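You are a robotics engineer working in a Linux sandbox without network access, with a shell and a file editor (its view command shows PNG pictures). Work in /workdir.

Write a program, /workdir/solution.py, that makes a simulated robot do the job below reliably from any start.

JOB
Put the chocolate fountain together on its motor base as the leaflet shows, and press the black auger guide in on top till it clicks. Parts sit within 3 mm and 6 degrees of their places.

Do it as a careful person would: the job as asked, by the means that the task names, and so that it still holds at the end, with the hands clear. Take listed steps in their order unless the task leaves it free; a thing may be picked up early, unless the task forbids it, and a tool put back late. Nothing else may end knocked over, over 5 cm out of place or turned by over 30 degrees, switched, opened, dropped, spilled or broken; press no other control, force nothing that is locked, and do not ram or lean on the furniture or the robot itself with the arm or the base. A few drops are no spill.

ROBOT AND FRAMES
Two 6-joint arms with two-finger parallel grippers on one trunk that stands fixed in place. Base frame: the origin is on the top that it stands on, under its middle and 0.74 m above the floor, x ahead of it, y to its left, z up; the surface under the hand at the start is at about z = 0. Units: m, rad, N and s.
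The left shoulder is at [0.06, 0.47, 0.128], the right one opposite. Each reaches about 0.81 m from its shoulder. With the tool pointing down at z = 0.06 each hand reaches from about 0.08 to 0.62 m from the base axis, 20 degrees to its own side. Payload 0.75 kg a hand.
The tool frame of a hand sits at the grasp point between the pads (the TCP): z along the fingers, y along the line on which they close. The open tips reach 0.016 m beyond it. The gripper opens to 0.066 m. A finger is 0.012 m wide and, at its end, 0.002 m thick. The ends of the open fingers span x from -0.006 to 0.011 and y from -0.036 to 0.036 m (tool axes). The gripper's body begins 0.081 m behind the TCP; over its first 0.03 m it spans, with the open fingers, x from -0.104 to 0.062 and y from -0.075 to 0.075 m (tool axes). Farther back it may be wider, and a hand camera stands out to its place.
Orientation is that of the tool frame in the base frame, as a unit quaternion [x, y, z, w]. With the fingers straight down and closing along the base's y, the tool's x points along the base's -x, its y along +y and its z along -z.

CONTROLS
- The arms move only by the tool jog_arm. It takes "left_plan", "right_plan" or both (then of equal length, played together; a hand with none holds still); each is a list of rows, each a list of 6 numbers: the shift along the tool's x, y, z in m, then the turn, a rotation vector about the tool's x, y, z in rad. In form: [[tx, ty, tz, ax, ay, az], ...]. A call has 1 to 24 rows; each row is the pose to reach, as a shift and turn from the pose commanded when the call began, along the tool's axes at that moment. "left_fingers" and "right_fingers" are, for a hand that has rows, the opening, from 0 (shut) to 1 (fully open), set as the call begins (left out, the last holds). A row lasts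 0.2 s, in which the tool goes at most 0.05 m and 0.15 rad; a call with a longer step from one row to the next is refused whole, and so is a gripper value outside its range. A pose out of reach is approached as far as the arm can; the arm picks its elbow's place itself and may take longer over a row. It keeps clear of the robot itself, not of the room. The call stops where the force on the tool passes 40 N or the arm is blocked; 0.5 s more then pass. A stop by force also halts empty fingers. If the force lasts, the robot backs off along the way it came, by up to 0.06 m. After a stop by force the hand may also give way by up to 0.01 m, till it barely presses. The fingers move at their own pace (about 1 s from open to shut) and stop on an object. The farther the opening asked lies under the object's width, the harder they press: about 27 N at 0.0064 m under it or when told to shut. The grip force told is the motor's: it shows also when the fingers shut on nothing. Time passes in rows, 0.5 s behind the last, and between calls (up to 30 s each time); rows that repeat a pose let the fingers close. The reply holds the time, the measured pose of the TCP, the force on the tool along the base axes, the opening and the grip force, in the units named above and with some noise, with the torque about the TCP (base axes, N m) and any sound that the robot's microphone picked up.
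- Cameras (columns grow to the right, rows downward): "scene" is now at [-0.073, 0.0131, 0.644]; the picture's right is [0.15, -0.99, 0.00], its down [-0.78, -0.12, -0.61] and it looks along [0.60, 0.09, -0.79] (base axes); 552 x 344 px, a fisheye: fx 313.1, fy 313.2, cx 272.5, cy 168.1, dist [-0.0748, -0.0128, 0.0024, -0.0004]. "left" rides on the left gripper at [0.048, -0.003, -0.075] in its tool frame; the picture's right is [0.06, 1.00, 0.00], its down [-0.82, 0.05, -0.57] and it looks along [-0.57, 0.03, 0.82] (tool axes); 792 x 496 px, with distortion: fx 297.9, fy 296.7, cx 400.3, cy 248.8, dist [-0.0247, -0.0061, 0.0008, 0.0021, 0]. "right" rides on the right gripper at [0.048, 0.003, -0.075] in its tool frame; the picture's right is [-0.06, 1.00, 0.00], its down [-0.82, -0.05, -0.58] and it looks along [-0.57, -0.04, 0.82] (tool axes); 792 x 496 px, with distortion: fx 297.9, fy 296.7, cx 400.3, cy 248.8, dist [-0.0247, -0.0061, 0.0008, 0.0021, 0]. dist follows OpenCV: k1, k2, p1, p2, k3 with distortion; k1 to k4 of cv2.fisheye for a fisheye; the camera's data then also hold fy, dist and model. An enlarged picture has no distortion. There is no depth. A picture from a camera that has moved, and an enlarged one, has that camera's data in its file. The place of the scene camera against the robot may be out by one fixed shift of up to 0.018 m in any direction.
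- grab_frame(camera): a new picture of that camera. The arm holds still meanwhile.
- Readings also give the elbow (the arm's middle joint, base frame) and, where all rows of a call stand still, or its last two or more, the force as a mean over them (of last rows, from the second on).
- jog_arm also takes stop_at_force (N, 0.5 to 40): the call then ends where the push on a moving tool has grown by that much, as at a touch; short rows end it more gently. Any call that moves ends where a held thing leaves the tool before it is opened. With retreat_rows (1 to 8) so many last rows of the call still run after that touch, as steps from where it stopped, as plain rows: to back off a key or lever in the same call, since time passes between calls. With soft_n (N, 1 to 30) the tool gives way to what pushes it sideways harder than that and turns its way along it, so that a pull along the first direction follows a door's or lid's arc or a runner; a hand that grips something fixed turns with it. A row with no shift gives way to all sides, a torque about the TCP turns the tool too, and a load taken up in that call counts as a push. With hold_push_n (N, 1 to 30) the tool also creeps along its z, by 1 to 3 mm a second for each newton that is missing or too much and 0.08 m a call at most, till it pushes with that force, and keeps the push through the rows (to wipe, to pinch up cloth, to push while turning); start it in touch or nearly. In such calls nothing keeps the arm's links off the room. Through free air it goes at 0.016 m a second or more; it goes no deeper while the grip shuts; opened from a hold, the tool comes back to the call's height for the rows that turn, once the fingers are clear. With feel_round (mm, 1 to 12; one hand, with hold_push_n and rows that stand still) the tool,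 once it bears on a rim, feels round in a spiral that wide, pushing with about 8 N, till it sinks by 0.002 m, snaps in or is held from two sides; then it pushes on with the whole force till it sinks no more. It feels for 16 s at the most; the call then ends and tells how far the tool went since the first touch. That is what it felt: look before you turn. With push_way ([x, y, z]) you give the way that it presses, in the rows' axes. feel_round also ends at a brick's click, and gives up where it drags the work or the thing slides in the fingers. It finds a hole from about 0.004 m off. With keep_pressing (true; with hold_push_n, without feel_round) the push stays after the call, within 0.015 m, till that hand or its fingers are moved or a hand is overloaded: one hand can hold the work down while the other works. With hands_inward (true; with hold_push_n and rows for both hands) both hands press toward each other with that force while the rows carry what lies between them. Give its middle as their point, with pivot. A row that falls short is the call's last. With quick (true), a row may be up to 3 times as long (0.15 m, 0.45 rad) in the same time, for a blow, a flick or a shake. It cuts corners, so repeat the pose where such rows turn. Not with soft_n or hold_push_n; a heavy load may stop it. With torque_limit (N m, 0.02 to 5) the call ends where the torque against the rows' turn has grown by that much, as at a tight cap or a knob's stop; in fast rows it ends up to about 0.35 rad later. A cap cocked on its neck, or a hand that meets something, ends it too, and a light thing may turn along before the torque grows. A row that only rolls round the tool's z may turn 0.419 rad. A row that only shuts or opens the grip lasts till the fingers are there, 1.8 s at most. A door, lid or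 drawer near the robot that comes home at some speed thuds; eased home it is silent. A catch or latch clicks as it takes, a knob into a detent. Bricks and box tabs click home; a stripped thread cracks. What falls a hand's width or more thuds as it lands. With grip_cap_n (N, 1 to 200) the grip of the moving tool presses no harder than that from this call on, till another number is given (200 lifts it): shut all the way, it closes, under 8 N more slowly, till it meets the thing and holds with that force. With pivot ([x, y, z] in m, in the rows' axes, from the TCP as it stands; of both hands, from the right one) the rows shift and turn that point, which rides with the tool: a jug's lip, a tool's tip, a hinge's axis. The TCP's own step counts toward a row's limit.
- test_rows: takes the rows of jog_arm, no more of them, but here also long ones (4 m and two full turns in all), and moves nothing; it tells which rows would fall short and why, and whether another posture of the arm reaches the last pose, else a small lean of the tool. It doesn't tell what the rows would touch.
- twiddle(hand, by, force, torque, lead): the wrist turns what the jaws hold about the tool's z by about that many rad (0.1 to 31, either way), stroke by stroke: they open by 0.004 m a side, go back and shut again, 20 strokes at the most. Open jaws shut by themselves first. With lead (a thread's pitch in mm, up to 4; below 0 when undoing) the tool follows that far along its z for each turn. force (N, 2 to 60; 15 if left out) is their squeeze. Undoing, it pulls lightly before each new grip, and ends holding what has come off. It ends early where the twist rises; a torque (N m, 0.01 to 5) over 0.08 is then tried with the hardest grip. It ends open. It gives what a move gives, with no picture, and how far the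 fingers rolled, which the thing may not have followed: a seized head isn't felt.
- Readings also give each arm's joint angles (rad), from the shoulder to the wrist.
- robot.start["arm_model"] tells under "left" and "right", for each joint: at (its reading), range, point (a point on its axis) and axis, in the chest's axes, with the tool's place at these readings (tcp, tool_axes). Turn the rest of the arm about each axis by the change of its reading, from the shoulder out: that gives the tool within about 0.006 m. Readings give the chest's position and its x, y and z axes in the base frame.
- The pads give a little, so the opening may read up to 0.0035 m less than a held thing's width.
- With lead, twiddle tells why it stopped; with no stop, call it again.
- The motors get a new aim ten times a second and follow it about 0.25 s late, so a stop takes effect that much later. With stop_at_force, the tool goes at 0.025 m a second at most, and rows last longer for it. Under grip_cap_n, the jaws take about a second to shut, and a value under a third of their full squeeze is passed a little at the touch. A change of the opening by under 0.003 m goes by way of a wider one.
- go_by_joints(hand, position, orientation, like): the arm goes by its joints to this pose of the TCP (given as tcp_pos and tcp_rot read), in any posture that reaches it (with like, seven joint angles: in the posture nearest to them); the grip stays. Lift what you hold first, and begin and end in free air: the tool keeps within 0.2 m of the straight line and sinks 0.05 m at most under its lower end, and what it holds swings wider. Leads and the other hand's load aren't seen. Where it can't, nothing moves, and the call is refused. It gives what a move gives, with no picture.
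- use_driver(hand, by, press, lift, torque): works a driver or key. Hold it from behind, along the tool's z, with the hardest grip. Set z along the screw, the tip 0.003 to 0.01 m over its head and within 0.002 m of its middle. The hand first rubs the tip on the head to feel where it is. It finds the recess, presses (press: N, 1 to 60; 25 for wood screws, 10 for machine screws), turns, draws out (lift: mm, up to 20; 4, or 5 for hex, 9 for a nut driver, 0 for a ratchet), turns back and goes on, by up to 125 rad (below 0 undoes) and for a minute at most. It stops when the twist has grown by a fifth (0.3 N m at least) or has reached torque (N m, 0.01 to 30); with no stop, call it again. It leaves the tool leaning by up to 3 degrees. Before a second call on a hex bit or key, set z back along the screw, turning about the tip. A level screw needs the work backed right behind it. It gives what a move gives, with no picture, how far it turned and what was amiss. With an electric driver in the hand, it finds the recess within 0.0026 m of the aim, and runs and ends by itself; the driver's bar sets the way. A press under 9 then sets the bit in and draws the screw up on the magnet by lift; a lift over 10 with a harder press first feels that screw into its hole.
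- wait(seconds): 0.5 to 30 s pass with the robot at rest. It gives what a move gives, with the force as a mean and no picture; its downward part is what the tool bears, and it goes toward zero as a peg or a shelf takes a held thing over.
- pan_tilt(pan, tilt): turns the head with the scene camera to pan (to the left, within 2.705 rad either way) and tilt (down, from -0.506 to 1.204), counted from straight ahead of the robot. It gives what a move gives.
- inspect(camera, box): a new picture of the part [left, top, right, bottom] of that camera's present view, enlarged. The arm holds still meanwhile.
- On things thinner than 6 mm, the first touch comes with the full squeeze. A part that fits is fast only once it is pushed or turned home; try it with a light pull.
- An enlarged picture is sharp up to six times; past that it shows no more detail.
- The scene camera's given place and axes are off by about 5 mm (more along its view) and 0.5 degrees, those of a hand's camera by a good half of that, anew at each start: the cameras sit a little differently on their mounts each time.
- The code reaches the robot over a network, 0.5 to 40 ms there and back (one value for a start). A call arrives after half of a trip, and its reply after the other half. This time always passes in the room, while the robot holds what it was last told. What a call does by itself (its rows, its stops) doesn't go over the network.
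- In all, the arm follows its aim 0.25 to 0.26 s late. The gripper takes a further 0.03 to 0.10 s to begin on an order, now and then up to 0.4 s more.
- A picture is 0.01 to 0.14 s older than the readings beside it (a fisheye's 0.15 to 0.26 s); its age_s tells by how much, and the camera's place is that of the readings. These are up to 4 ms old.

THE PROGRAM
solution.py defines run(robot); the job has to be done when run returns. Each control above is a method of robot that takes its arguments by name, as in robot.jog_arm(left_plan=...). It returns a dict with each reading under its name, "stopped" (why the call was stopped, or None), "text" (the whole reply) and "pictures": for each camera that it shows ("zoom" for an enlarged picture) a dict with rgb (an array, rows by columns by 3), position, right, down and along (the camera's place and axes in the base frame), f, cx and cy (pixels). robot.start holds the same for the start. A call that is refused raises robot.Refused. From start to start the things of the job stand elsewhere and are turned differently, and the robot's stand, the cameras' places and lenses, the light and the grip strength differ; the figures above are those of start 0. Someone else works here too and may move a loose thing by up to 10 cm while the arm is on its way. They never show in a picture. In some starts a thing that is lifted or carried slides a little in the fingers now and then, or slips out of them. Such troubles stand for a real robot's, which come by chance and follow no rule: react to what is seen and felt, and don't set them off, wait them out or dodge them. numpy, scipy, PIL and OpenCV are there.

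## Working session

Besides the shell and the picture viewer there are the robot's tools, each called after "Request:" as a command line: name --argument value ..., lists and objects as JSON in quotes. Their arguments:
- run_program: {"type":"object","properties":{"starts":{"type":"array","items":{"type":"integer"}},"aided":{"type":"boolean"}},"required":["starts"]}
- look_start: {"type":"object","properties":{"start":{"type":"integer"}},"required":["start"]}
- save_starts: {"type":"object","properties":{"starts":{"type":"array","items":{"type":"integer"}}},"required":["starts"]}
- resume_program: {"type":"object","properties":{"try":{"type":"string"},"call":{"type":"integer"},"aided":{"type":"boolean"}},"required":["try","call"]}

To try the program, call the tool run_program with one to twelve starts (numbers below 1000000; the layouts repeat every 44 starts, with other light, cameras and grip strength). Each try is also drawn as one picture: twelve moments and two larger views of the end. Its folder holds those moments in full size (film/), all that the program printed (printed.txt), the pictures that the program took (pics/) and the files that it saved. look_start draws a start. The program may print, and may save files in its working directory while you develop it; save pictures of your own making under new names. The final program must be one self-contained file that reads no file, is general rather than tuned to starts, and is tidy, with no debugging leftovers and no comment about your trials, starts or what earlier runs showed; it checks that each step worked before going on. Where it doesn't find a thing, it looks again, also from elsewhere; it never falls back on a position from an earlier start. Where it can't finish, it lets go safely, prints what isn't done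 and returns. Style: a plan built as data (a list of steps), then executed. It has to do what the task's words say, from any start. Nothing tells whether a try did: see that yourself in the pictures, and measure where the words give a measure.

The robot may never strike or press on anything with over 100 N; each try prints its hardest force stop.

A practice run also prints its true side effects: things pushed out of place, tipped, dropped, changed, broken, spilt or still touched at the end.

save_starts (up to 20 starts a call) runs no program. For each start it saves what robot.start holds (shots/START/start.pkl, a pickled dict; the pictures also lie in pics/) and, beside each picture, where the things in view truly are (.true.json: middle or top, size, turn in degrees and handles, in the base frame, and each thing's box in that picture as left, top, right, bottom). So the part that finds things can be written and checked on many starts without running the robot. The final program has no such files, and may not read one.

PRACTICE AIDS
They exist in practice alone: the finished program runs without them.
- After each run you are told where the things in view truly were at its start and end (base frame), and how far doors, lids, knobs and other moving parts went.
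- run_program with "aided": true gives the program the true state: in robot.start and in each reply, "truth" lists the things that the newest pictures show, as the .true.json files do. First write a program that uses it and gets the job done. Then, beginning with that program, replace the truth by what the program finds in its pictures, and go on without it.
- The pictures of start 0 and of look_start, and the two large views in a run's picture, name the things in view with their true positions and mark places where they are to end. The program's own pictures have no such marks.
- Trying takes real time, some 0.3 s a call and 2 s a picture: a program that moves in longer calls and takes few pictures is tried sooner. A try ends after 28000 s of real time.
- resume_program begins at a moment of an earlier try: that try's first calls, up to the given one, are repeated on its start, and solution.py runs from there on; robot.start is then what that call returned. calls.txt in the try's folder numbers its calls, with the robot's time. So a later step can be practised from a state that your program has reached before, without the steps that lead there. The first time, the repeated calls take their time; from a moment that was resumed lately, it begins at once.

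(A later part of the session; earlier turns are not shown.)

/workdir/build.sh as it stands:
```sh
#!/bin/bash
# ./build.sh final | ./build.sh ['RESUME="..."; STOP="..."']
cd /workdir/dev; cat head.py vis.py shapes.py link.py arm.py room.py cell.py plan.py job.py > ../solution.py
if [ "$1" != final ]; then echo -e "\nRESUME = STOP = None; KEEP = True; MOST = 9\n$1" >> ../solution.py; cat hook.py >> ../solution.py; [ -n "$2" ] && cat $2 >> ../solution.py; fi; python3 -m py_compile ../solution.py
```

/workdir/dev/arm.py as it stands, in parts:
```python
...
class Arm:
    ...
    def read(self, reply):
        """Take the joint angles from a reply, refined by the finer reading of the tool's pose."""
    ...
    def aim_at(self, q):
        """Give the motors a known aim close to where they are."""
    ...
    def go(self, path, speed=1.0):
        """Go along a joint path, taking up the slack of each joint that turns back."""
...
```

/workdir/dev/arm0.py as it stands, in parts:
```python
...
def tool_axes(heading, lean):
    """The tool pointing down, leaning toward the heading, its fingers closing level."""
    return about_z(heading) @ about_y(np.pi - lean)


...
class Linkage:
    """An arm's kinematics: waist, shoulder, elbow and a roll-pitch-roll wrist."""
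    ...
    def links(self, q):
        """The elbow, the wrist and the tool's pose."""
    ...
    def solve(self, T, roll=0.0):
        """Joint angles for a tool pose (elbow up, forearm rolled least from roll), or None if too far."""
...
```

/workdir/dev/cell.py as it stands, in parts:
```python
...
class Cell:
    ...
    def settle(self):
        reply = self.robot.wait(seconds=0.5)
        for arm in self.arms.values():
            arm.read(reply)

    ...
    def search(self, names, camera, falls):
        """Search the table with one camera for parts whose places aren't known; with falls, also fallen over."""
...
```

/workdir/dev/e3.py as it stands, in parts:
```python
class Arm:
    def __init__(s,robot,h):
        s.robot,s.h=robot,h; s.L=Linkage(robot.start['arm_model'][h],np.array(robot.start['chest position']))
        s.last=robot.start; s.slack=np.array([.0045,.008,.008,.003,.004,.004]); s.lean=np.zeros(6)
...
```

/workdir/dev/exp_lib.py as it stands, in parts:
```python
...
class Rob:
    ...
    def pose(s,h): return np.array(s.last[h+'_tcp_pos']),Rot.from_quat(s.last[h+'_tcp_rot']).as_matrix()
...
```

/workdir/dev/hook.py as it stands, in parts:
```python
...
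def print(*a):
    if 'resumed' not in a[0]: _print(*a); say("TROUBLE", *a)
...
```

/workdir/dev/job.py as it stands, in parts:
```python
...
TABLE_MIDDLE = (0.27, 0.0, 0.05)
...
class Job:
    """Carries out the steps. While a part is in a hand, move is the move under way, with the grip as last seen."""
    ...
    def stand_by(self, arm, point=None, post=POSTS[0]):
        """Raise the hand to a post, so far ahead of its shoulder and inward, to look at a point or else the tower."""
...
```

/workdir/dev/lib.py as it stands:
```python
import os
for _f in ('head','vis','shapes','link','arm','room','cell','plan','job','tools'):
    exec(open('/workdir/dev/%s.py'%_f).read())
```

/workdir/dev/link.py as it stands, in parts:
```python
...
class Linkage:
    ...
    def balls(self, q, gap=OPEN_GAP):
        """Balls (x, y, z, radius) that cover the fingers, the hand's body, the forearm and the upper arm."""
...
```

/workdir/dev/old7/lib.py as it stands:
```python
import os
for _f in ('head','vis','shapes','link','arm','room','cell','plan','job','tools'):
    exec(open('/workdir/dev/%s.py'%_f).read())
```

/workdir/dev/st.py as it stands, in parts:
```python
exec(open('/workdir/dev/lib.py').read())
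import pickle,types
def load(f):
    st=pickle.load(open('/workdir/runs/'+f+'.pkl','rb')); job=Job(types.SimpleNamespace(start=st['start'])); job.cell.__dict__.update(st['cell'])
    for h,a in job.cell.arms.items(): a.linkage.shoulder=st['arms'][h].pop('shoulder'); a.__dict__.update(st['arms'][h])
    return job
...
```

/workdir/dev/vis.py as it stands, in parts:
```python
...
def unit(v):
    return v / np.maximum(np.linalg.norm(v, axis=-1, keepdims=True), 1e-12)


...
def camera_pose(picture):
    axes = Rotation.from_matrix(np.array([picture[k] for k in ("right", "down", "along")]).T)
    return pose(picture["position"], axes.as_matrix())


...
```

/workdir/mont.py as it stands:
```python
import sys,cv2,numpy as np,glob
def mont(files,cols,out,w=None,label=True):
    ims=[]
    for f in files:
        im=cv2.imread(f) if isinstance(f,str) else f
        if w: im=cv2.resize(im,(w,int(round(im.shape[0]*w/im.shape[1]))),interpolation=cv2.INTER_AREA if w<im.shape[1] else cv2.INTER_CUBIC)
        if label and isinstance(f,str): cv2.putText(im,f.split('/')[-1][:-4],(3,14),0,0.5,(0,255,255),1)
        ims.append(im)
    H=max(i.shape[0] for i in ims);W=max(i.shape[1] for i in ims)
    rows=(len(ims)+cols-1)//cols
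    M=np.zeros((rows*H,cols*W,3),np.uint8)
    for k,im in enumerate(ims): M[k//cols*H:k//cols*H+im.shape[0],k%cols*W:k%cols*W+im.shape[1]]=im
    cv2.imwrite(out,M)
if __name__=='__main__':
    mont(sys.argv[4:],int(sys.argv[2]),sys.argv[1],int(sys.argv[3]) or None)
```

```bash
cd /workdir/dev; cat > t25.py <<'E'
exec(open('/workdir/dev/lib.py').read())
import pickle,collections
d=pickle.load(open('/workdir/runs/056_start34/post.pkl','rb')); st=d['start']; post=d['scene'][:2,3]
print(collections.Counter(re.sub(r'[\d.\-]+','#',re.search(r'\(row \d+: ([^;]*);',o['txt'])[1]) if '(row' in o['txt'] else o['txt'][:40] for o in d['out']))
rows=[]
for o in d['out']:
    if o['hi']-o['lo']>0.01 or 'body' not in o['txt']: continue
    L=Linkage(st['arm_model'][o['side']],np.array(st['chest position'])); q=o['q'].copy(); q[0]=(-1 if o['side']=='left' else 1)*o['hi']
    b=L.balls(q); g=np.linalg.norm(b[:,:2]-post,axis=1)-b[:,3]; k=g.argmin()
    rows.append((o['side'],g[k],k,b[k,2],*q))
rows.sort(key=lambda r:-r[1])
for r in rows[:30]+rows[30::8]: print(r[0][0],'gap %.0f ball %d z %.2f q'%(r[1]*1e3,r[2],r[3]),np.round(r[4:],2))
print(len(rows))
E
python3 t25.py
```

```text
Counter({"the arm would meet the robot's body": 191, 'every row is in reach': 29})
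l gap 109 ball 19 z 0.15 q [-1.4   0.4   1.7  -0.57  0.71  1.13]
l gap 108 ball 19 z 0.13 q [-1.42  0.38  1.8  -0.34  0.57  0.68]
r gap 107 ball 22 z 0.11 q [ 1.4   0.64  1.46  0.86  0.78 -1.51]
r gap 105 ball 22 z 0.13 q [ 1.5   0.2   2.1   0.16  0.43 -0.3 ]
r gap 101 ball 15 z 0.18 q [ 1.36  0.33  1.96  0.71  1.08 -2.15]
r gap 101 ball 26 z 0.11 q [ 1.48  0.42  1.75 -0.    0.5   0.  ]
r gap 100 ball 22 z 0.13 q [1.48 0.31 1.93 0.   0.45 0.  ]
l gap 99 ball 19 z 0.13 q [-1.49  0.28  1.94  0.    0.59 -0.  ]
l gap 99 ball 23 z 0.13 q [-1.49  0.62  1.32 -0.    1.31 -0.  ]
r gap 98 ball 26 z 0.13 q [1.49 0.64 1.3  0.   1.41 0.  ]
l gap 98 ball 23 z 0.10 q [-1.46  0.54  1.65 -0.64  0.33  0.84]
l gap 97 ball 19 z 0.13 q [-1.49  0.41  1.69  0.    0.83 -0.  ]
r gap 97 ball 22 z 0.13 q [1.49 0.51 1.53 0.   1.27 0.  ]
r gap 96 ball 22 z 0.13 q [ 1.49  0.34  1.83 -0.    0.75  0.  ]
r gap 95 ball 22 z 0.13 q [ 1.49  0.52  1.51 -0.    1.32  0.  ]
l gap 94 ball 15 z 0.21 q [-1.4   0.17  2.14 -1.04  0.63  1.72]
r gap 93 ball 26 z 0.12 q [ 1.5   0.49  1.58 -0.    0.8   0.  ]
l gap 93 ball 23 z 0.13 q [-1.53  0.34  1.81  0.09  0.93 -0.86]
l gap 92 ball 19 z 0.13 q [-1.52  0.29  1.9  -0.    0.79 -0.  ]
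r gap 90 ball 26 z 0.13 q [1.51 0.6  1.36 0.   1.11 0.  ]
r gap 90 ball 26 z 0.12 q [ 1.52  0.44  1.66 -0.12  0.84  0.48]
r gap 89 ball 26 z 0.13 q [ 1.53  0.43  1.66 -0.14  0.87  0.62]
r gap 89 ball 14 z 0.11 q [ 1.55  0.54  1.46 -0.04  1.14  1.48]
r gap 89 ball 22 z 0.15 q [ 1.5   0.33  1.8  -0.    0.5   0.  ]
l gap 87 ball 23 z 0.16 q [-1.51  0.67  1.15  0.    1.58  0.  ]
l gap 87 ball 15 z 0.20 q [-1.48  0.35  1.69 -0.15  0.95  0.72]
r gap 87 ball 22 z 0.16 q [ 1.51  0.34  1.74  0.    0.68 -0.  ]
r gap 86 ball 22 z 0.16 q [ 1.48  0.5   1.45  0.23  0.97 -0.79]
l gap 86 ball 23 z 0.16 q [-1.51  0.65  1.18  0.    1.56 -0.  ]
r gap 86 ball 22 z 0.15 q [ 1.51  0.26  1.9  -0.    0.49  0.  ]
l gap 86 ball 23 z 0.15 q [-1.51  0.42  1.58 -0.03  0.84  0.09]
l gap 82 ball 15 z 0.16 q [-1.46  0.57  1.42 -0.17  1.09  1.22]
l gap 74 ball 14 z 0.13 q [-1.63  0.65  1.16  0.07  1.25 -0.72]
r gap 64 ball 22 z 0.20 q [ 1.56  0.23  1.81 -0.    0.4   0.  ]
r gap 62 ball 26 z 0.12 q [ 1.66  0.73  1.18 -0.    0.83 -0.  ]
r gap 58 ball 26 z 0.20 q [ 1.57  0.32  1.59 -0.    0.7  -0.  ]
r gap 56 ball 22 z 0.22 q [ 1.58  0.35  1.46 -0.    1.28  0.  ]
r gap 51 ball 26 z 0.22 q [ 1.59  0.56  1.12 -0.    1.51  0.  ]
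l gap 50 ball 18 z 0.21 q [-1.68  0.67  1.29  0.76  1.17 -1.7 ]
r gap 46 ball 26 z 0.15 q [1.68 0.68 1.15 0.   0.98 0.  ]
l gap 44 ball 18 z 0.22 q [-1.69  0.64  1.33  0.74  1.02 -1.54]
l gap 39 ball 15 z 0.22 q [-1.67  0.25  1.63  0.02  1.5   0.1 ]
r gap 34 ball 22 z 0.29 q [ 1.62  0.17  1.56 -0.    0.82  0.  ]
l gap 30 ball 19 z 0.30 q [-1.63  0.23  1.41 -0.    1.12  0.  ]
l gap 28 ball 23 z 0.30 q [-1.63  0.58  0.82 -0.    1.96 -0.  ]
l gap 26 ball 19 z 0.29 q [-1.64  0.44  1.07  0.    1.93  0.  ]
l gap 20 ball 27 z 0.37 q [-1.75  0.7   0.65  0.    1.39 -0.  ]
l gap 14 ball 18 z 0.35 q [-1.75  0.4   1.29  0.    0.69 -0.  ]
r gap 7 ball 26 z 0.27 q [ 1.74  0.39  1.26 -0.    0.86  0.  ]
181
```

```bash
cd /workdir/dev; cat > t26.py <<'E'
exec(open('/workdir/dev/lib.py').read())
import pickle
from scipy.optimize import least_squares
d=pickle.load(open('/workdir/runs/056_start34/post.pkl','rb')); st=d['start']; post=d['scene'][:2,3]
S=[]
for o in d['out']:
    if o['hi']-o['lo']>0.01 or 'body' not in o['txt']: continue
    L=Linkage(st['arm_model'][o['side']],np.array(st['chest position'])); q=o['q'].copy(); q[0]=(-1 if o['side']=='left' else 1)*o['hi']
    c,e,w,T=L.links(q); S.append((L,q,e,w,T))
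t=np.linspace(0,1,40)[:,None]
def segd(P,x0,z0): return np.sqrt((P[:,0]-x0)**2+P[:,1]**2+np.maximum(P[:,2]-z0,0)**2).min()
def parts(p,L,q,e,w,T):
    x0,z0,rf,rh,lh,x1,rp,rq=p
    F=e+t*(w-e); H=w+t*(T[:3,2]*lh)
    return [segd(F,x0,z0)-rf, segd(H,x0,z0)-rh, segd(F,x1,1)-rp, segd(H,x1,1)-rq]
best=None
rng=np.random.default_rng(0)
for k in range(12):
    p0=np.array([rng.uniform(-.07,.03),rng.uniform(0,.2),.1,.1,.15,-.07,.06,.08])
    r=least_squares(lambda p:[min(parts(p,*s)) for s in S],p0,loss='soft_l1',f_scale=0.003)
    if best is None or r.cost<best.cost: best=r
print(np.round(best.x,3),np.round(np.percentile(best.fun,[0,5,25,50,75,95,100])*1e3,1))
import collections
print(collections.Counter(int(np.argmin(parts(best.x,*s))) for s in S))
# with my balls
B=[L.balls(q) for L,q,*_ in S]
def bg(p,b): 
    x0,z0,r,x1,r1=p
    return min((np.sqrt((b[:,0]-x0)**2+b[:,1]**2+np.maximum(b[:,2]-z0,0)**2)-b[:,3]-r).min(),(np.hypot(b[:,0]-x1,b[:,1])-b[:,3]-r1).min())
best=None
for k in range(12):
    r=least_squares(lambda p:[bg(p,b) for b in B],[rng.uniform(-.07,.03),rng.uniform(0,.2),.06,-.07,.03],loss='soft_l1',f_scale=0.003)
    if best is None or r.cost<best.cost: best=r
print(np.round(best.x,3),np.round(np.percentile(best.fun,[0,5,25,50,75,95,100])*1e3,1))
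import matplotlib; matplotlib.use('Agg')
E
sed -i '$d' t26.py; python3 t26.py
```

```text
[ 0.016  0.074 -0.032  0.078  0.183 -0.002  0.015  0.035] [-30.9 -18.2  -6.4  -0.4   6.8  23.2  76.9]
Counter({1: 99, 3: 53, 2: 29})
[-0.007  0.044  0.054  0.002 -0.01 ] [-19.8 -11.3  -4.4   0.2   4.3  10.4  23.2]
```

```bash
cd /workdir; cat > dev/x_post2.py <<'E'

def run(robot):
    job = Job(robot); cell = job.cell
    for arm in cell.arms.values():
        arm.aim_at(arm.q - (0, 0.015, 0.01, 0, 0, 0)); job.stand_by(arm, TABLE_MIDDLE)
    robot.pan_tilt(pan=0.0, tilt=1.2); robot.grab_frame(camera='scene')
    arm = cell.arms['left']
    for p, h, lean in (((0.06, 0.24, 0.25), -1.57, 0.8), ((0.3, 0.14, 0.28), -2.6, 0.8)):
        q = arm.linkage.solve(pose(p, tool_axes(h, lean))); print(q)
        arm.go([np.clip(q, *arm.linkage.limits)]); cell.settle(); robot.grab_frame(camera='left')
E
./build.sh '' x_post2.py
```

```text
(no output)
```

Request:
run_program --starts '[34]' --aided true

```text
start 34: the program crashed; ended at 15 s after 8 calls; force stops 0; side effects: none; picture: runs/057_start34/film.png
truly, at the start (base frame, m): fountain motor base middle [0.294, 0.102, 0.046], turned -87.0 degrees; fountain basin middle [0.392, 0.319, 0.021], turned -93.0 degrees; auger middle [0.104, 0.297, 0.083], turned -56.0 degrees; fountain column middle [0.244, -0.051, 0.074], turned -5.0 degrees; large tier middle [0.338, -0.241, 0.017], turned -76.0 degrees; medium tier middle [0.437, -0.063, 0.017], turned -102.0 degrees; small tier middle [0.087, -0.148, 0.017], turned -170.0 degrees; crown middle [0.14, 0.134, 0.011], turned 137.0 degrees; auger guide middle [0.176, -0.052, 0.017], turned 119.0 degrees; purple tea tin middle [0.345, -0.39, 0.03],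 turned -65.0 degrees; leaflet middle [0.619, 0.06, 0.133], turned -90.0 degrees; green tea tin middle [0.435, -0.39, 0.03], turned -92.0 degrees; auger stand middle [0.104, 0.297, 0.015], turned -56.0 degrees; red tea tin middle [0.345, -0.475, 0.03], turned -74.0 degrees; yellow tea tin middle [0.435, -0.475, 0.03], turned -101.0 degrees; tea scoop middle [0.245, -0.48, 0.009], turned -90.0 degrees
truly, at the end (base frame, m): fountain motor base middle [0.294, 0.102, 0.046], turned -87.0 degrees; fountain basin middle [0.392, 0.319, 0.021], turned -93.0 degrees; auger middle [0.104, 0.297, 0.083], turned -56.0 degrees; fountain column middle [0.244, -0.051, 0.074], turned -5.0 degrees; large tier middle [0.338, -0.241, 0.017], turned -76.0 degrees; medium tier middle [0.437, -0.063, 0.017], turned -102.0 degrees; small tier middle [0.087, -0.148, 0.017], turned -170.0 degrees; crown middle [0.14, 0.134, 0.011], turned 137.0 degrees; auger guide middle [0.176, -0.052, 0.017], turned 119.0 degrees; purple tea tin middle [0.345, -0.39, 0.03], turned -65.0 degrees; auger stand middle [0.104, 0.297, 0.015], turned -56.0 degrees; red tea tin middle [0.345, -0.475, 0.03], turned -74.0 degrees; green tea tin middle [0.435, -0.39, 0.03], turned -92.0 degrees; tea scoop middle [0.245, -0.48, 0.009], turned -90.0 degrees; yellow tea tin middle [0.435, -0.475, 0.03], turned -101.0 degrees; blue tea tin middle [0.345, -0.56, 0.03], turned -83.0 degrees
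[-1.57211379e+00 -9.56091059e-01  2.39528535e+00  1.93209804e-03
  9.02400391e-01 -2.67007165e-03]
Traceback (most recent call last):
  File "solution.py", line 1983, in run
    arm.go([np.clip(q, *arm.linkage.limits)]); cell.settle(); robot.grab_frame(camera='left')
    ~~~~~~^^^^^^^^^^^^^^^^^^^^^^^^^^^^^^^^^^^
  File "solution.py", line 1913, in new
    c = DBG['calls']; r = old(self, *a, **k); after(self, r, DBG['calls'] - c, *a, **k); return r
                          ~~~^^^^^^^^^^^^^^^
  File "solution.py", line 777, in go
    self.play(aims + [aims[-1]] * (1 + min(2, len(aims) // 3)), lead)
    ~~~~~~~~~^^^^^^^^^^^^^^^^^^^^^^^^^^^^^^^^^^^^^^^^^^^^^^^^^^^^^^^^
  File "solution.py", line 1913, in new
    c = DBG['calls']; r = old(self, *a, **k); after(self, r, DBG['calls'] - c, *a, **k); return r
                          ~~~^^^^^^^^^^^^^^^
  File "solution.py", line 789, in play
    raise Trouble(f"the {self.side} arm didn't get there: {stopped or 'it fell short'}")
<run_path>.Trouble: the left arm didn't get there: stopped in row 9 (left hand): the arm was blocked (upper arm on something outside); the commanded pose is now the measured one
```

```bash
cd /workdir; d=$(ls -d runs/* | tail -1); ls $d/pics; python3 mont.py /tmp/m.png 2 792 $d/pics/*.png
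```

```text
000_left.json
000_left.png
000_right.json
000_right.png
000_scene.json
000_scene.png
008_scene.json
008_scene.png
```

View /tmp/m.png

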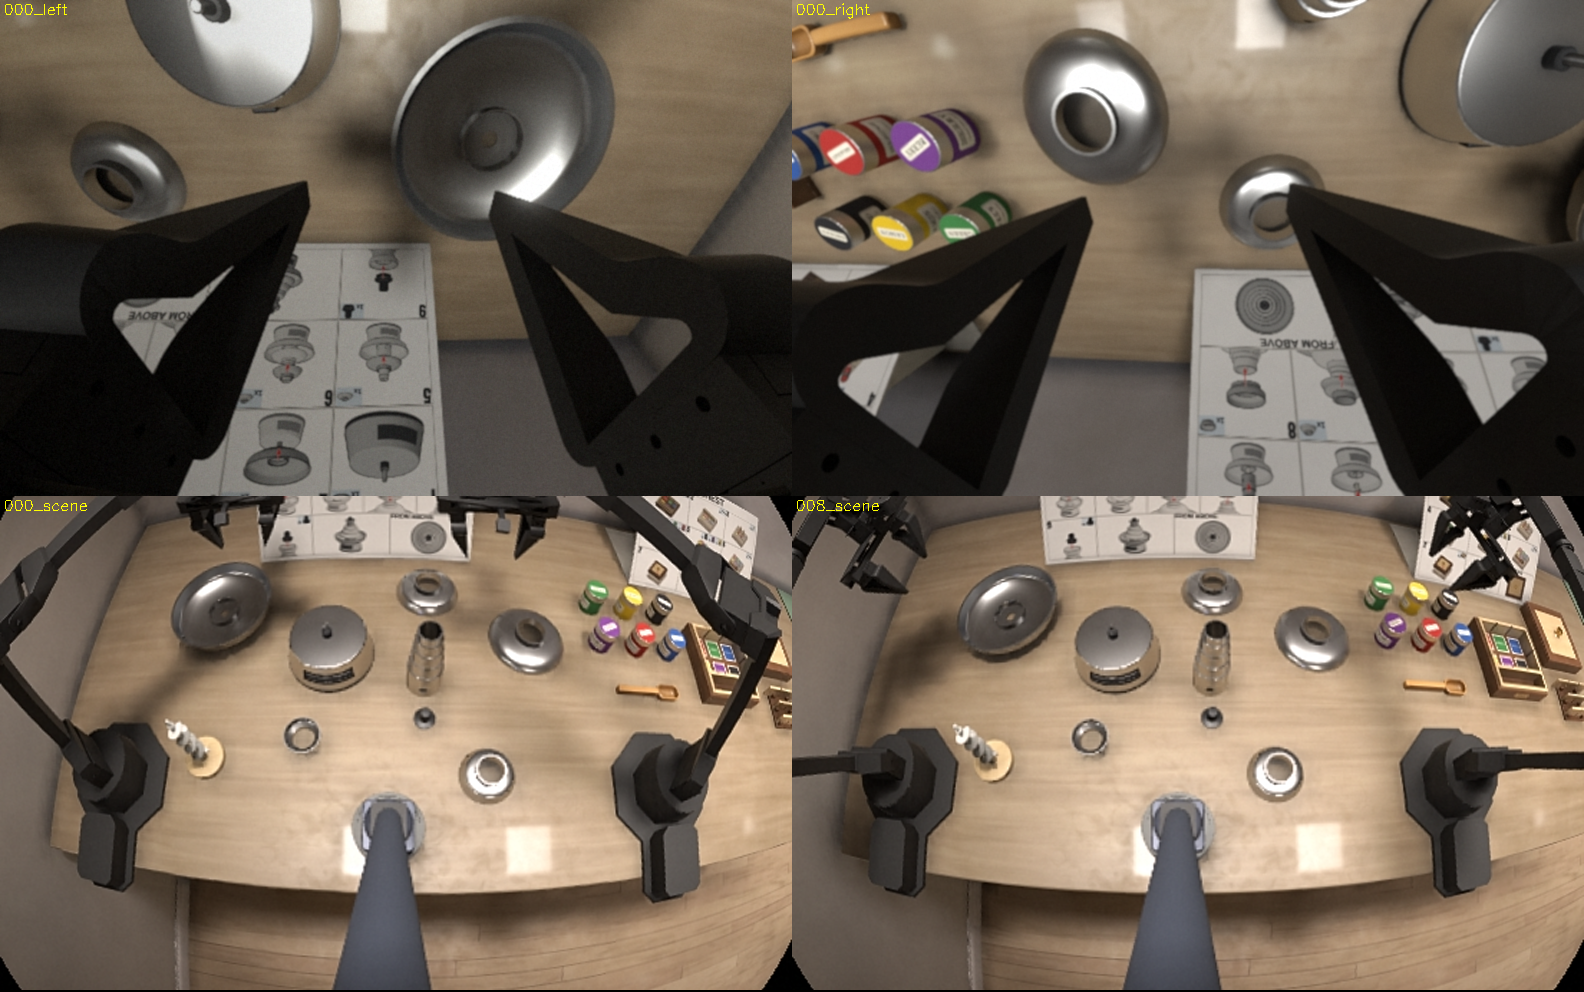

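```bash
cd /workdir/dev
cat > t27.py <<'E'
exec(open('/workdir/dev/lib.py').read())
import json,pickle
from scipy.optimize import least_squares
j=json.load(open('/workdir/runs/057_start34/pics/008_scene.json')); print({k:v for k,v in j.items()})
K=np.array([[j['f'],0,j['cx']],[0,j.get('fy',j['f']),j['cy']],[0,0,1]]); C=camera_pose(j)
def ray(u,v):
    p=cv2.fisheye.undistortPoints(np.array([[[u,v]]],float),K,np.array(j['dist'],float))[0,0]; return unit(C[:3,:3]@np.r_[p,1])
s=792/552
for u,v in ((1146,828),(1221,828),(1183,792),(1183,866)):
    r=ray((u-792)/s,(v-496)/s); print('foot',np.round(C[:3,3]-r*C[2,3]/r[2],3))
for (u0,u1,v) in ((1166,1200,825),(1153,1210,900),(1136,1221,985)):
    a,b=ray((u0-792)/s,(v-496)/s),ray((u1-792)/s,(v-496)/s); w=np.arccos(a@b); m=unit(a+b)
    print([np.round(C[:3,3]+m*D/w,3) for D in (0.04,0.045,0.05)])
d=pickle.load(open('/workdir/runs/056_start34/post.pkl','rb')); st=d['start']; B=[]
for o in d['out']:
    if o['hi']-o['lo']>0.01 or 'body' not in o['txt']: continue
    L=Linkage(st['arm_model'][o['side']],np.array(st['chest position'])); q=o['q'].copy(); q[0]=(-1 if o['side']=='left' else 1)*o['hi']; B.append(L.balls(q))
def gap(p,b):
    x0,k,r=p; return np.hypot(b[:,0]-x0-k*b[:,2],b[:,1])-b[:,3]-r
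r=least_squares(lambda p:[gap(p,b).min() for b in B],[0,-0.2,0.03],loss='soft_l1',f_scale=0.003); print(r.x,np.round(np.percentile(r.fun,[0,5,25,50,75,95,100])*1e3,1))
import collections; g=collections.defaultdict(list)
for b in B: k=gap(r.x,b).argmin(); g[k].append(gap(r.x,b).min()*1e3)
for k in sorted(g): print(k,len(g[k]),np.round(np.percentile(g[k],[0,50,100])))
E
python3 t27.py
```

```text
{'position': [-0.0963, 0.0001, 0.6221], 'right': [0.0023, -1.0, 0.0], 'down': [-0.932, -0.0021, -0.3624], 'along': [0.3624, 0.0008, -0.932], 'f': 313.1, 'cx': 272.5, 'cy': 168.1, 'fy': 313.2, 'dist': [-0.0748, -0.0128, 0.0024, -0.0004], 'model': 'fisheye', 'age_s': 0.184}
foot [0.009 0.052 0.   ]
foot [ 0.009 -0.053  0.   ]
foot [0.062 0.    0.   ]
foot [-0.045  0.     0.   ]
[array([-0.004,  0.   ,  0.1  ]), array([0.007, 0.   , 0.035]), array([ 0.019,  0.   , -0.031])]
[array([-0.095,  0.001,  0.303]), array([-0.095,  0.001,  0.263]), array([-0.095,  0.001,  0.223])]
[array([-0.139,  0.002,  0.409]), array([-0.144,  0.002,  0.382]), array([-0.149,  0.003,  0.356])]
[ 0.0476 -0.3944  0.0162] [-23.2 -13.8  -4.3  -0.1   4.5  19.6  28.9]
0 10 [-4.  5. 27.]
1 3 [-2.  1. 18.]
2 8 [-3. -1.  3.]
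3 2 [20. 22. 25.]
4 5 [-2.  4.  5.]
6 1 [8. 8. 8.]
7 9 [-4.  5. 29.]
8 2 [1. 1. 2.]
9 11 [-5.  0. 25.]
10 2 [4. 5. 6.]
11 3 [-1. -1.  3.]
12 2 [ 3. 11. 18.]
14 18 [-11.  -0.  19.]
15 21 [-19.  -5.   9.]
16 11 [-23.  -6.   3.]
17 2 [-3. -2. -2.]
18 14 [-10.  -2.  14.]
19 3 [-8. -1.  3.]
22 4 [-2.  3. 12.]
23 15 [-23.  -2.   9.]
24 1 [-1. -1. -1.]
26 18 [-19.  -4.   5.]
27 15 [ 6. 17. 24.]
28 1 [17. 17. 17.]
```

```bash
cd /workdir/dev; cat feas.py feas2.py f3.py lib.py; ls ../shots | head -60 | tr '\n' ' '; nproc; python3 - <<'E'
import pickle,numpy as np
d=pickle.load(open('allposes.pkl','rb')); print(type(d),len(d)); k=list(d)[0]; print(k,d[k] if isinstance(d,dict) else None)
E
```

```text
exec(open('/workdir/dev/lib.py').read())
import json,time,glob
class R: pass
def layout(n):
    tr={}
    for f in glob.glob('/workdir/shots/%d/pics/*.true.json'%n): tr.update({t['name']:t for t in json.load(open(f))['things']})
    tr.setdefault('auger stand',tr['auger'])
    r=R(); r.start=pickle.load(open('/workdir/shots/%d/start.pkl'%n,'rb')); job=Job(r); c=job.cell
    for a in c.arms.values():
        def go(path,*x,a=a,**k): a.q=path[-1]
        a.go=go; job.stand_by(a,TABLE_MIDDLE)
    for name in SHAPES: c.poses[name]=pose(np.r_[tr[TRUE.get(name,name)]['centre'][:2],0.012*(name=='auger')])
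    c.fence_in()
    return job,c
def desc(m): return '%s%.1f/%+.0f'%(m.arm.side[0].upper(),m.cost,np.degrees(np.arctan2(-m.grip[0,2],-m.grip[2,2])))
def one(n):
    job,c=layout(n); out=[]; t=time.time()
    for step in PLAN:
        try: job.withdraw()
        except Trouble as e: out.append('W!')
        m=job.planner.direct(step)
        if m: out.append(desc(m)+'*'*(len(m.way)>1)); m.arm.q=m.end
        else: m=job.planner.detour(step); out.append('det '+desc(m) if m else '---')
        c.poses[step.part]=job.planner.goal(step,0); c.tower.append(step.part)
    return '%2d '%n+' '.join('%-11s'%o for o in out)+' %.1fs'%(time.time()-t)
if __name__=='__main__':
    from multiprocessing import Pool
    with Pool(4) as p: print('\n'.join(p.map(one,range(30))))
src=open('/workdir/dev/feas.py').read(); exec(src[:src.index("if __name__")])
def case(a):
    n,name,tilt=a; rng=np.random.default_rng(n*7+len(name)); job,c=layout(n); t=time.time()
    for step in PLAN:
        if step.part==name: break
        c.poses[step.part]=job.planner.goal(step,0); c.tower.append(step.part)
    job.withdraw(); sh=SHAPES[name]; home=c.poses.pop(name)[:3,3]
    for _ in range(200):
        R=about(2,rng.uniform(0,6.3))@about(1,tilt); mid=home*(1,1,0)+np.r_[rng.normal(0,0.05,2),0]
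        T=pose(mid-R[:,2]*sh.height/2,R); T=raised(T,-sh.span(T)[0])
        cov=np.array(sh.cover(T)); oth=np.vstack([c.covers(['basin']),(0.06,0.47,0.11,0),(0.06,-0.47,0.11,0),(-0.07,0,0.06,0)])
        if (np.linalg.norm(cov[:,None,:2]-oth[:,:2],axis=2)>cov[:,None,2]+oth[:,2]).all(): break
    c.poses[name]=T; c.fence_in()
    out='t%d '%len(job.planner.takes(step,T))
    for _ in range(4):
        m=job.planner.direct(step)
        if m: out+='dir '+desc(m); break
        m=job.planner.detour(step)
        if not m: out+='---'; break
        out+='det '+desc(m)+'>%.0f '%np.degrees(tilt_of(m.place)); c.poses[name]=upright(m.place) if tilt_of(m.place)<max(sh.rights,default=0)+0.1 else m.place
    return '%2d %-11s %.2f at %s d%.0f %s %.0fs'%(n,name,tilt,np.round(mid[:2],2),1e3*np.linalg.norm(mid[:2]-c.poses[BASE][:2,3]),out,time.time()-t)
if __name__=='__main__':
    from multiprocessing import Pool
    kinds=[('auger',np.pi/2),('column',1.63),('crown',np.pi),('auger guide',1.94),('auger guide',np.pi)]
    with Pool(2) as p: print('\n'.join(p.map(case,[(n,*k) for k in kinds[:1]+[('auger',0.85),('column',1.3)] for n in (0,6,8,13,22,3,4,5)],1)))
src=open('/workdir/dev/feas2.py').read(); exec(src[:src.index("if __name__=='__main__':\n    from multi")])
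from multiprocessing import Pool
with Pool(2) as p: print('\n'.join(p.map(case,[(n,k,np.pi) for k in ('large tier','medium tier','small tier') for n in (0,6,8,13,22)],1)))
import os
for _f in ('head','vis','shapes','link','arm','room','cell','plan','job','tools'):
    exec(open('/workdir/dev/%s.py'%_f).read())
0 1 10 11 12 13 14 15 16 17 18 19 2 20 21 22 23 24 25 26 27 28 29 3 4 5 6 7 8 9 2
<class 'dict'> 8
motor base [array([[ 0.99945973, -0.01704069, -0.02810455,  0.29572613],
       [ 0.01669607,  0.99978308, -0.01245155,  0.1567922 ],
       [ 0.02831064,  0.01197559,  0.99952743, -0.0040394 ],
       [ 0.        ,  0.        ,  0.        ,  1.        ]]), array([[ 0.99988844,  0.01092667, -0.01018365,  0.24706445],
       [-0.01090188,  0.99993748,  0.00248603,  0.13129238],
       [ 0.01021017, -0.00237474,  0.99994505, -0.01084631],
       [ 0.        ,  0.        ,  0.        ,  1.        ]]), array([[ 9.99680532e-01,  8.14046470e-03, -2.39283743e-02,
         2.81079124e-01],
       [-8.25211728e-03,  9.99955503e-01, -4.57108041e-03,
         1.61140795e-01],
       [ 2.38900989e-02,  4.76707985e-03,  9.99703225e-01,
         1.43954906e-04],
       [ 0.00000000e+00,  0.00000000e+00,  0.00000000e+00,
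         1.00000000e+00]]), array([[ 0.99928209,  0.03735041, -0.00634454,  0.21465259],
       [-0.03737458,  0.99929435, -0.0037344 ,  0.03657139],
       [ 0.00620058,  0.00396884,  0.9999729 , -0.01833797],
       [ 0.        ,  0.        ,  0.        ,  1.        ]]), array([[ 0.99967386,  0.01017504, -0.02342294,  0.36582874],
       [-0.0100209 ,  0.99992742,  0.00668898,  0.05129475],
       [ 0.0234893 , -0.00645208,  0.99970327, -0.00101187],
       [ 0.        ,  0.        ,  0.        ,  1.        ]]), array([[ 0.99957719,  0.00554236, -0.02854352,  0.26719759],
       [-0.0055978 ,  0.9999826 , -0.00186291,  0.0827215 ],
       [ 0.0285327 ,  0.00202191,  0.99959081,  0.00452982],
       [ 0.        ,  0.        ,  0.        ,  1.        ]]), array([[ 0.99971502, -0.00643172, -0.02298951,  0.26305756],
       [ 0.00638511,  0.99997741, -0.00210046,  0.05643158],
       [ 0.0230025 ,  0.00195307,  0.9997335 , -0.00197383],
       [ 0.        ,  0.        ,  0.        ,  1.        ]]), array([[ 0.99947982,  0.00387881, -0.03201628,  0.06321973],
       [-0.00442531,  0.99984542, -0.01701624,  0.17275992],
       [ 0.03194533,  0.01714907,  0.99934249, -0.00780379],
       [ 0.        ,  0.        ,  0.        ,  1.        ]]), array([[ 0.99561091,  0.07042976, -0.06163247,  0.23174945],
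       [-0.06871353,  0.99719904,  0.0295387 ,  0.03094015],
       [ 0.06354024, -0.02517407,  0.99766172,  0.00766437],
       [ 0.        ,  0.        ,  0.        ,  1.        ]]), array([[ 0.99869066,  0.00341701, -0.05104198,  0.22233055],
       [-0.00306908,  0.99997153,  0.00689334,  0.03544109],
       [ 0.05106409, -0.00672766,  0.99867272,  0.00324582],
       [ 0.        ,  0.        ,  0.        ,  1.        ]]), array([[ 0.99744293,  0.06528135, -0.02908504,  0.20789358],
       [-0.06501094,  0.99783294,  0.01014864,  0.03987968],
       [ 0.02968453, -0.00823185,  0.99952542,  0.00180471],
       [ 0.        ,  0.        ,  0.        ,  1.        ]])]
```

Request:
save_starts --starts '[30,31,32,33,34,35,36,37,38,39,40,41]'

```text
shots/30: start.pkl, pics/000_scene.true.json, pics/000_right.true.json, pics/000_left.true.json
shots/31: start.pkl, pics/000_scene.true.json, pics/000_right.true.json, pics/000_left.true.json
shots/32: start.pkl, pics/000_scene.true.json, pics/000_right.true.json, pics/000_left.true.json
shots/33: start.pkl, pics/000_scene.true.json, pics/000_right.true.json, pics/000_left.true.json
shots/34: start.pkl, pics/000_scene.true.json, pics/000_right.true.json, pics/000_left.true.json
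shots/35: start.pkl, pics/000_scene.true.json, pics/000_right.true.json, pics/000_left.true.json
shots/36: start.pkl, pics/000_scene.true.json, pics/000_right.true.json, pics/000_left.true.json
shots/37: start.pkl, pics/000_scene.true.json, pics/000_right.true.json, pics/000_left.true.json
shots/38: start.pkl, pics/000_scene.true.json, pics/000_right.true.json, pics/000_left.true.json
shots/39: start.pkl, pics/000_scene.true.json, pics/000_right.true.json, pics/000_left.true.json
shots/40: start.pkl, pics/000_scene.true.json, pics/000_right.true.json, pics/000_left.true.json
shots/41: start.pkl, pics/000_scene.true.json, pics/000_right.true.json, pics/000_left.true.json
```

```bash
cd /workdir/dev; cat > t28.py <<'E'
exec(open('/workdir/dev/lib.py').read())
import json,pickle,collections
from scipy.optimize import least_squares
d=pickle.load(open('/workdir/runs/056_start34/post.pkl','rb')); st=d['start']; B=[]
for o in d['out']:
    if o['hi']-o['lo']>0.01 or 'body' not in o['txt']: continue
    L=Linkage(st['arm_model'][o['side']],np.array(st['chest position'])); q=o['q'].copy(); q[0]=(-1 if o['side']=='left' else 1)*o['hi']; B.append(L.balls(q))
def gap(b):
    a=np.array([0,0,0.035]); u=unit(np.array([-0.435,0,1])); t=np.clip((b[:,:3]-a)@u,0,1); return np.linalg.norm(b[:,:3]-a-t[:,None]*u,axis=1)-b[:,3]
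g=collections.defaultdict(list)
for b in B: k=gap(b).argmin(); g[k].append((gap(b).min()*1e3,b[k,2]))
for k in sorted(g): print(k,len(g[k]),np.round(np.percentile(np.array(g[k])[:,0],[0,50,100])),np.round(np.percentile(np.array(g[k])[:,1],[0,50,100]),2))
print(np.percentile([gap(b).min()*1e3 for b in B],[0,25,50,75,90,95,100]))
E
python3 t28.py; cd ..; python3 - <<'E'
import json,glob,numpy as np
for n in range(42):
    tr={}
    for f in glob.glob('/workdir/shots/%d/pics/*.true.json'%n): tr.update({t['name']:t for t in json.load(open(f))['things']})
    R={'fountain motor base':.073,'fountain basin':.101,'auger':.035,'fountain column':.028,'large tier':.072,'medium tier':.058,'small tier':.045,'crown':.029,'auger guide':.017}
    l=sorted((np.hypot(*tr[k]['centre'][:2]),k,tr[k]['centre'][:2]) for k in R if k in tr)
    if l and l[0][0]<0.14: print(n,[(round(a,3),b,c) for a,b,c in l[:2] if a<0.14])
E
```

```text
0 11 [33. 46. 55.] [0.05 0.11 0.19]
1 2 [51. 54. 57.] [0.03 0.12 0.2 ]
2 12 [36. 47. 52.] [0.04 0.08 0.22]
4 6 [48. 51. 56.] [0.05 0.09 0.23]
7 11 [37. 46. 57.] [0.05 0.19 0.19]
8 6 [46. 48. 54.] [0.03 0.06 0.2 ]
9 11 [44. 51. 54.] [0.04 0.14 0.22]
10 2 [53. 54. 56.] [0.07 0.07 0.07]
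11 1 [47. 47. 47.] [0.14 0.14 0.14]
13 1 [36. 36. 36.] [0.12 0.12 0.12]
14 17 [36. 45. 53.] [0.07 0.14 0.27]
15 18 [22. 38. 58.] [0.15 0.22 0.34]
16 12 [22. 40. 54.] [0.13 0.2  0.34]
18 6 [35. 45. 63.] [0.18 0.21 0.36]
19 4 [27. 42. 52.] [0.16 0.22 0.3 ]
22 3 [46. 49. 51.] [0.13 0.13 0.21]
23 27 [11. 40. 62.] [0.1  0.21 0.3 ]
26 26 [ 9. 40. 50.] [0.1  0.15 0.29]
27 5 [61. 70. 70.] [0.22 0.26 0.3 ]
[ 8.7812 36.9776 45.8507 51.0026 53.8914 56.9864 69.9953]
1 [(np.float64(0.113), 'crown', [0.111, -0.023]), (np.float64(0.121), 'fountain column', [0.063, 0.103])]
5 [(np.float64(0.1), 'fountain column', [0.012, 0.099])]
6 [(np.float64(0.134), 'small tier', [0.042, -0.127])]
8 [(np.float64(0.123), 'auger guide', [0.12, -0.025])]
14 [(np.float64(0.14), 'crown', [0.125, -0.062])]
15 [(np.float64(0.121), 'fountain column', [0.076, 0.094])]
21 [(np.float64(0.113), 'fountain column', [0.104, 0.044]), (np.float64(0.124), 'crown', [-0.008, -0.124])]
22 [(np.float64(0.109), 'crown', [0.098, 0.048])]
23 [(np.float64(0.119), 'crown', [0.095, -0.072])]
27 [(np.float64(0.135), 'fountain column', [0.125, -0.051])]
28 [(np.float64(0.132), 'fountain column', [0.083, 0.102])]
29 [(np.float64(0.129), 'crown', [0.111, -0.065])]
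30 [(np.float64(0.133), 'fountain column', [0.098, -0.09])]
31 [(np.float64(0.09), 'auger guide', [0.044, -0.079]), (np.float64(0.111), 'fountain column', [0.058, 0.095])]
35 [(np.float64(0.128), 'fountain column', [0.12, 0.045])]
36 [(np.float64(0.138), 'crown', [0.137, -0.015])]
38 [(np.float64(0.108), 'auger guide', [0.106, -0.021])]
40 [(np.float64(0.108), 'crown', [0.088, 0.063])]
```

```bash
cd /workdir/dev; sed -i 's/range(30))/range(42))/; s/Pool(4)/Pool(2)/' feas.py; cat tools.py ed.py; time python3 feas.py > feas_old.txt; cat feas_old.txt
```

```text
import pickle,glob,sys,os
sys.path.insert(0,'/workdir')
from mont import mont
np.set_printoptions(precision=4,suppress=True,linewidth=170)
TRUE={'motor base':'fountain motor base','basin':'fountain basin','column':'fountain column'}
def overlay(view,items,others=(),scale=1,crop=None):
    im=cv2.cvtColor(view.rgb,cv2.COLOR_RGB2BGR)
    if scale!=1: im=cv2.resize(im,None,fx=scale,fy=scale,interpolation=cv2.INTER_CUBIC)
    allp=[]
    for k,(sh,T) in enumerate(items):
        P,N=outline(view,sh,T,[o for j,o in enumerate(items) if j!=k]+list(others),spacing=7/scale)
        U=(view.project(P)+0.5)*scale-0.5; allp.append(U)
        for u in U: cv2.circle(im,tuple(int(x) for x in np.round(u*16)),12,[(0,0,255),(0,255,0),(255,255,0),(255,0,255)][k%4],-1,cv2.LINE_AA,4)
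    if crop is not None and len(allp[0]):
        U=allp[0]; c=(U.min(0)+U.max(0))/2; s=(U.max(0)-U.min(0)).max()/2*crop
        M=np.float32([[1,0,s-c[0]],[0,1,s-c[1]]]); im=cv2.warpAffine(im,M,(int(2*s),int(2*s)))
    return im
def sub(p,old,new,cnt=1):
    p='/workdir/dev/'+p; s=open(p).read(); assert old in s,(p,old); open(p,'w').write(s.replace(old,new) if cnt==0 else s.replace(old,new,cnt))
def cut(p,a,b,new):
    p='/workdir/dev/'+p; s=open(p).read(); i=s.index(a); j=s.index(b,i) if b else len(s); open(p,'w').write(s[:i]+new+s[j:])
 0 L0.4/+8     R0.8/+64    L0.0/+16    R2.0/+48    L0.5/+16    L0.3/+24    L0.4/+8     L1.5/+24*   2.9s
 1 L0.5/+8     R1.0/+64    L0.0/+16    L1.0/+40    L0.6/+8*    L0.5/+32    L0.4/+16    L1.8/-32    3.2s
 2 L0.5/+16    R0.3/+56    L0.2/+32    R1.7/+40    R1.3/+40*   R2.1/+40    L0.5/+32    L0.6/+16    2.5s
 3 L0.5/+16    R0.1/+48    L0.1/+32    R0.6/+32    R0.2/+24    R0.6/+16    L0.6/+24    R0.5/+24    2.5s
 4 L0.4/+8     R0.0/+40    R0.3/+40    R0.7/+24    R0.3/+24    R0.3/+24    L0.7/+24    L0.3/+16    2.5s
 5 L0.4/+8     R0.3/+56    L0.3/+24    R0.8/+24    R0.4/+24    R1.5/+24    L0.5/+32    L0.4/+32    2.5s
 6 L0.5/+8     L1.2/+40    R0.4/+48    R0.8/+32    L0.1/+16    L0.1/+16    L0.5/+8     L1.0/+16    6.0s
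 7 L0.6/+8     L1.1/+32    R0.1/+32    R0.7/+16    R0.2/+8     R1.1/-24    R1.1/-8     R0.5/+8     5.3s
 8 L0.7/+0     L1.7/+40    L0.8/+0     R2.4/+48    L1.2/+32    L1.0/-8     L1.4/+32    L0.8/-8     3.4s
 9 L0.5/+16    L0.7/+40    R0.5/+48    R0.8/+24    L0.2/+16    L0.5/+16    R0.6/+16    L0.3/+8     3.6s
10 L0.4/+8     L0.9/+32    L2.5/-40    R2.3/+48    L0.1/+8     R2.6/+48    L0.5/-8     L0.9/+16    2.9s
11 L0.5/+16    L1.0/+48    L0.0/+24    R2.0/+48    R1.7/+48*   R2.4/+48    L0.5/+16    L0.2/+0     6.6s
12 L0.5/+8     L1.1/+40    R0.2/+32*   R0.7/+24    R0.2/+16    R0.3/+16    R0.9/+8     L0.5/+24    2.4s
13 L0.5/+16    L0.8/+32    L0.0/+24    R1.6/+40    L0.1/+16    L1.5/+48    L0.9/+32    L0.1/+0     2.4s
14 L0.4/+16    L0.4/+32    L0.2/+8     det R0.3/+8 L0.5/+8     L1.9/+48    L0.3/+8     L0.1/+0     3.5s
15 L0.5/+16    L0.6/+40    L0.1/+16    L1.6/+48    R0.8/+40    L0.2/+16    L1.9/+40    L1.5/+16*   2.8s
16 L0.5/+8     L0.6/+40    R0.4/+48    R1.0/+32    R0.4/+32*   R1.7/+32    L0.6/+24    R0.7/+32    2.7s
17 L0.5/+16    L0.9/+40    R0.4/+40    R1.1/+16    L0.3/+32    R0.9/+16    L1.3/+16*   L0.2/+16    2.8s
18 L0.4/+8     L0.2/+24    R0.4/+40    R0.6/+32    R0.7/+32*   R0.4/+16    L0.5/+16    L0.3/+16    3.1s
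19 L0.5/+16    L1.1/+48    L2.4/+48    R0.9/+32    R0.7/+32    L0.8/+48    L1.3/+32    L0.3/+0     7.7s
20 L0.5/+8     L0.9/+40    R0.2/+32    R0.7/+24    R0.1/+16    L0.5/+32    R0.7/+8     L0.7/+24    5.7s
21 L0.5/+16    R0.4/+56    L0.0/+24    R0.7/+32    R0.4/+32    R1.6/+32    L0.6/+16    R0.8/+32    2.2s
22 L0.5/+16    L0.4/+32    L1.1/+24    L1.4/+48    R2.0/+48*   L0.2/+16    L0.4/+0     L0.8/+16    2.7s
23 L0.5/+8     L1.1/+40    L0.1/+16    R1.2/+32    L0.3/+24    L1.5/+48    L0.6/+0     R1.1/+32    3.1s
24 L0.4/+16    L0.4/+40    L0.7/+16    R1.9/+48    R1.7/+48    L0.9/+48    L0.4/+8     L1.7/+32    3.0s
25 L0.5/+8     L0.5/+16    L1.8/-24    R2.1/+48    L0.2/+16    L0.6/+24    L0.5/+16    L0.8/-16    5.3s
26 L0.5/+16    L0.4/+40    L0.4/+24    R0.7/+32    R0.2/+24    R1.1/+16    L0.5/+16    L0.5/+16    3.0s
27 L0.4/+8     R0.4/+56    L0.1/+32    R1.1/+24    R0.3/+24    R1.8/+32    R0.8/+24    L0.9/+24*   2.8s
28 L0.4/+8     R0.3/+56    R0.3/+40    R0.8/+24    R0.4/+32    R1.3/+24    L0.6/+24    R1.1/+32    2.3s
29 L0.4/+8     R0.1/+48    L0.1/+32    R0.8/+32    R0.3/+32    R1.7/+32    L0.6/+16    R0.8/+32    2.2s
30 L0.5/+8     L0.6/+40    L0.2/+40    R0.8/+24    R0.5/+24*   R1.6/+24    R0.7/+24    L0.9/+24    2.3s
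31 L0.5/+16    L1.0/+40    L0.1/+16    L1.5/+48    R1.5/+40    R2.1/+40    L0.4/+16    L0.1/+8     2.8s
32 L0.4/+8     L1.2/+48    R0.3/+40    R0.7/+24    R0.4/+24*   R0.3/+16    R1.5/+16    R1.0/+16    2.4s
33 L0.5/+8     L0.4/+24    L1.4/+24*   R0.7/+32    L0.1/+16    L0.9/+32    L1.0/-16    L1.2/-16    3.0s
34 L0.4/+16    L1.7/+40    L0.0/+24    R1.6/+40    R1.1/+40    L0.2/+24    L0.5/+16    L0.1/+0     2.7s
35 L0.4/+8     L1.1/+32    L0.1/+8     det R0.3/+0 L0.2/+8     L2.1/+48    L0.9/+24    L1.0/-24    3.1s
36 L0.5/+8     R0.3/+56    R1.1/+56    R2.0/+48    R2.2/+48    R2.3/+48    L0.4/+16    L0.3/+24    2.4s
37 L0.5/+16    L1.2/+40    L1.1/+40    R1.5/+40    R1.5/+40    L0.2/+24    L0.8/+40    ---         4.6s
38 L0.4/+8     L1.3/+48    R0.3/+40    R0.7/+32    R0.3/+24    L1.2/+48    L0.5/+32    L0.2/+16    2.5s
39 L0.4/+8     R0.0/+48    L0.1/+32    R0.8/+32    R0.3/+24    L1.3/+48    R1.2/+24    R1.1/+32    2.3s
40 L0.4/+16    L0.4/+32    L0.5/+16    L1.4/+48    L0.9/+24    L0.2/+24    L0.6/+8     L0.4/+0     5.5s
41 L0.4/+8     R0.0/+40    L0.1/+32    R1.0/+32    R0.5/+32    R1.7/+32    L0.6/+16    L0.7/+24    2.0s
real	1m12.610s
user	2m13.945s
sys	0m5.589s
```

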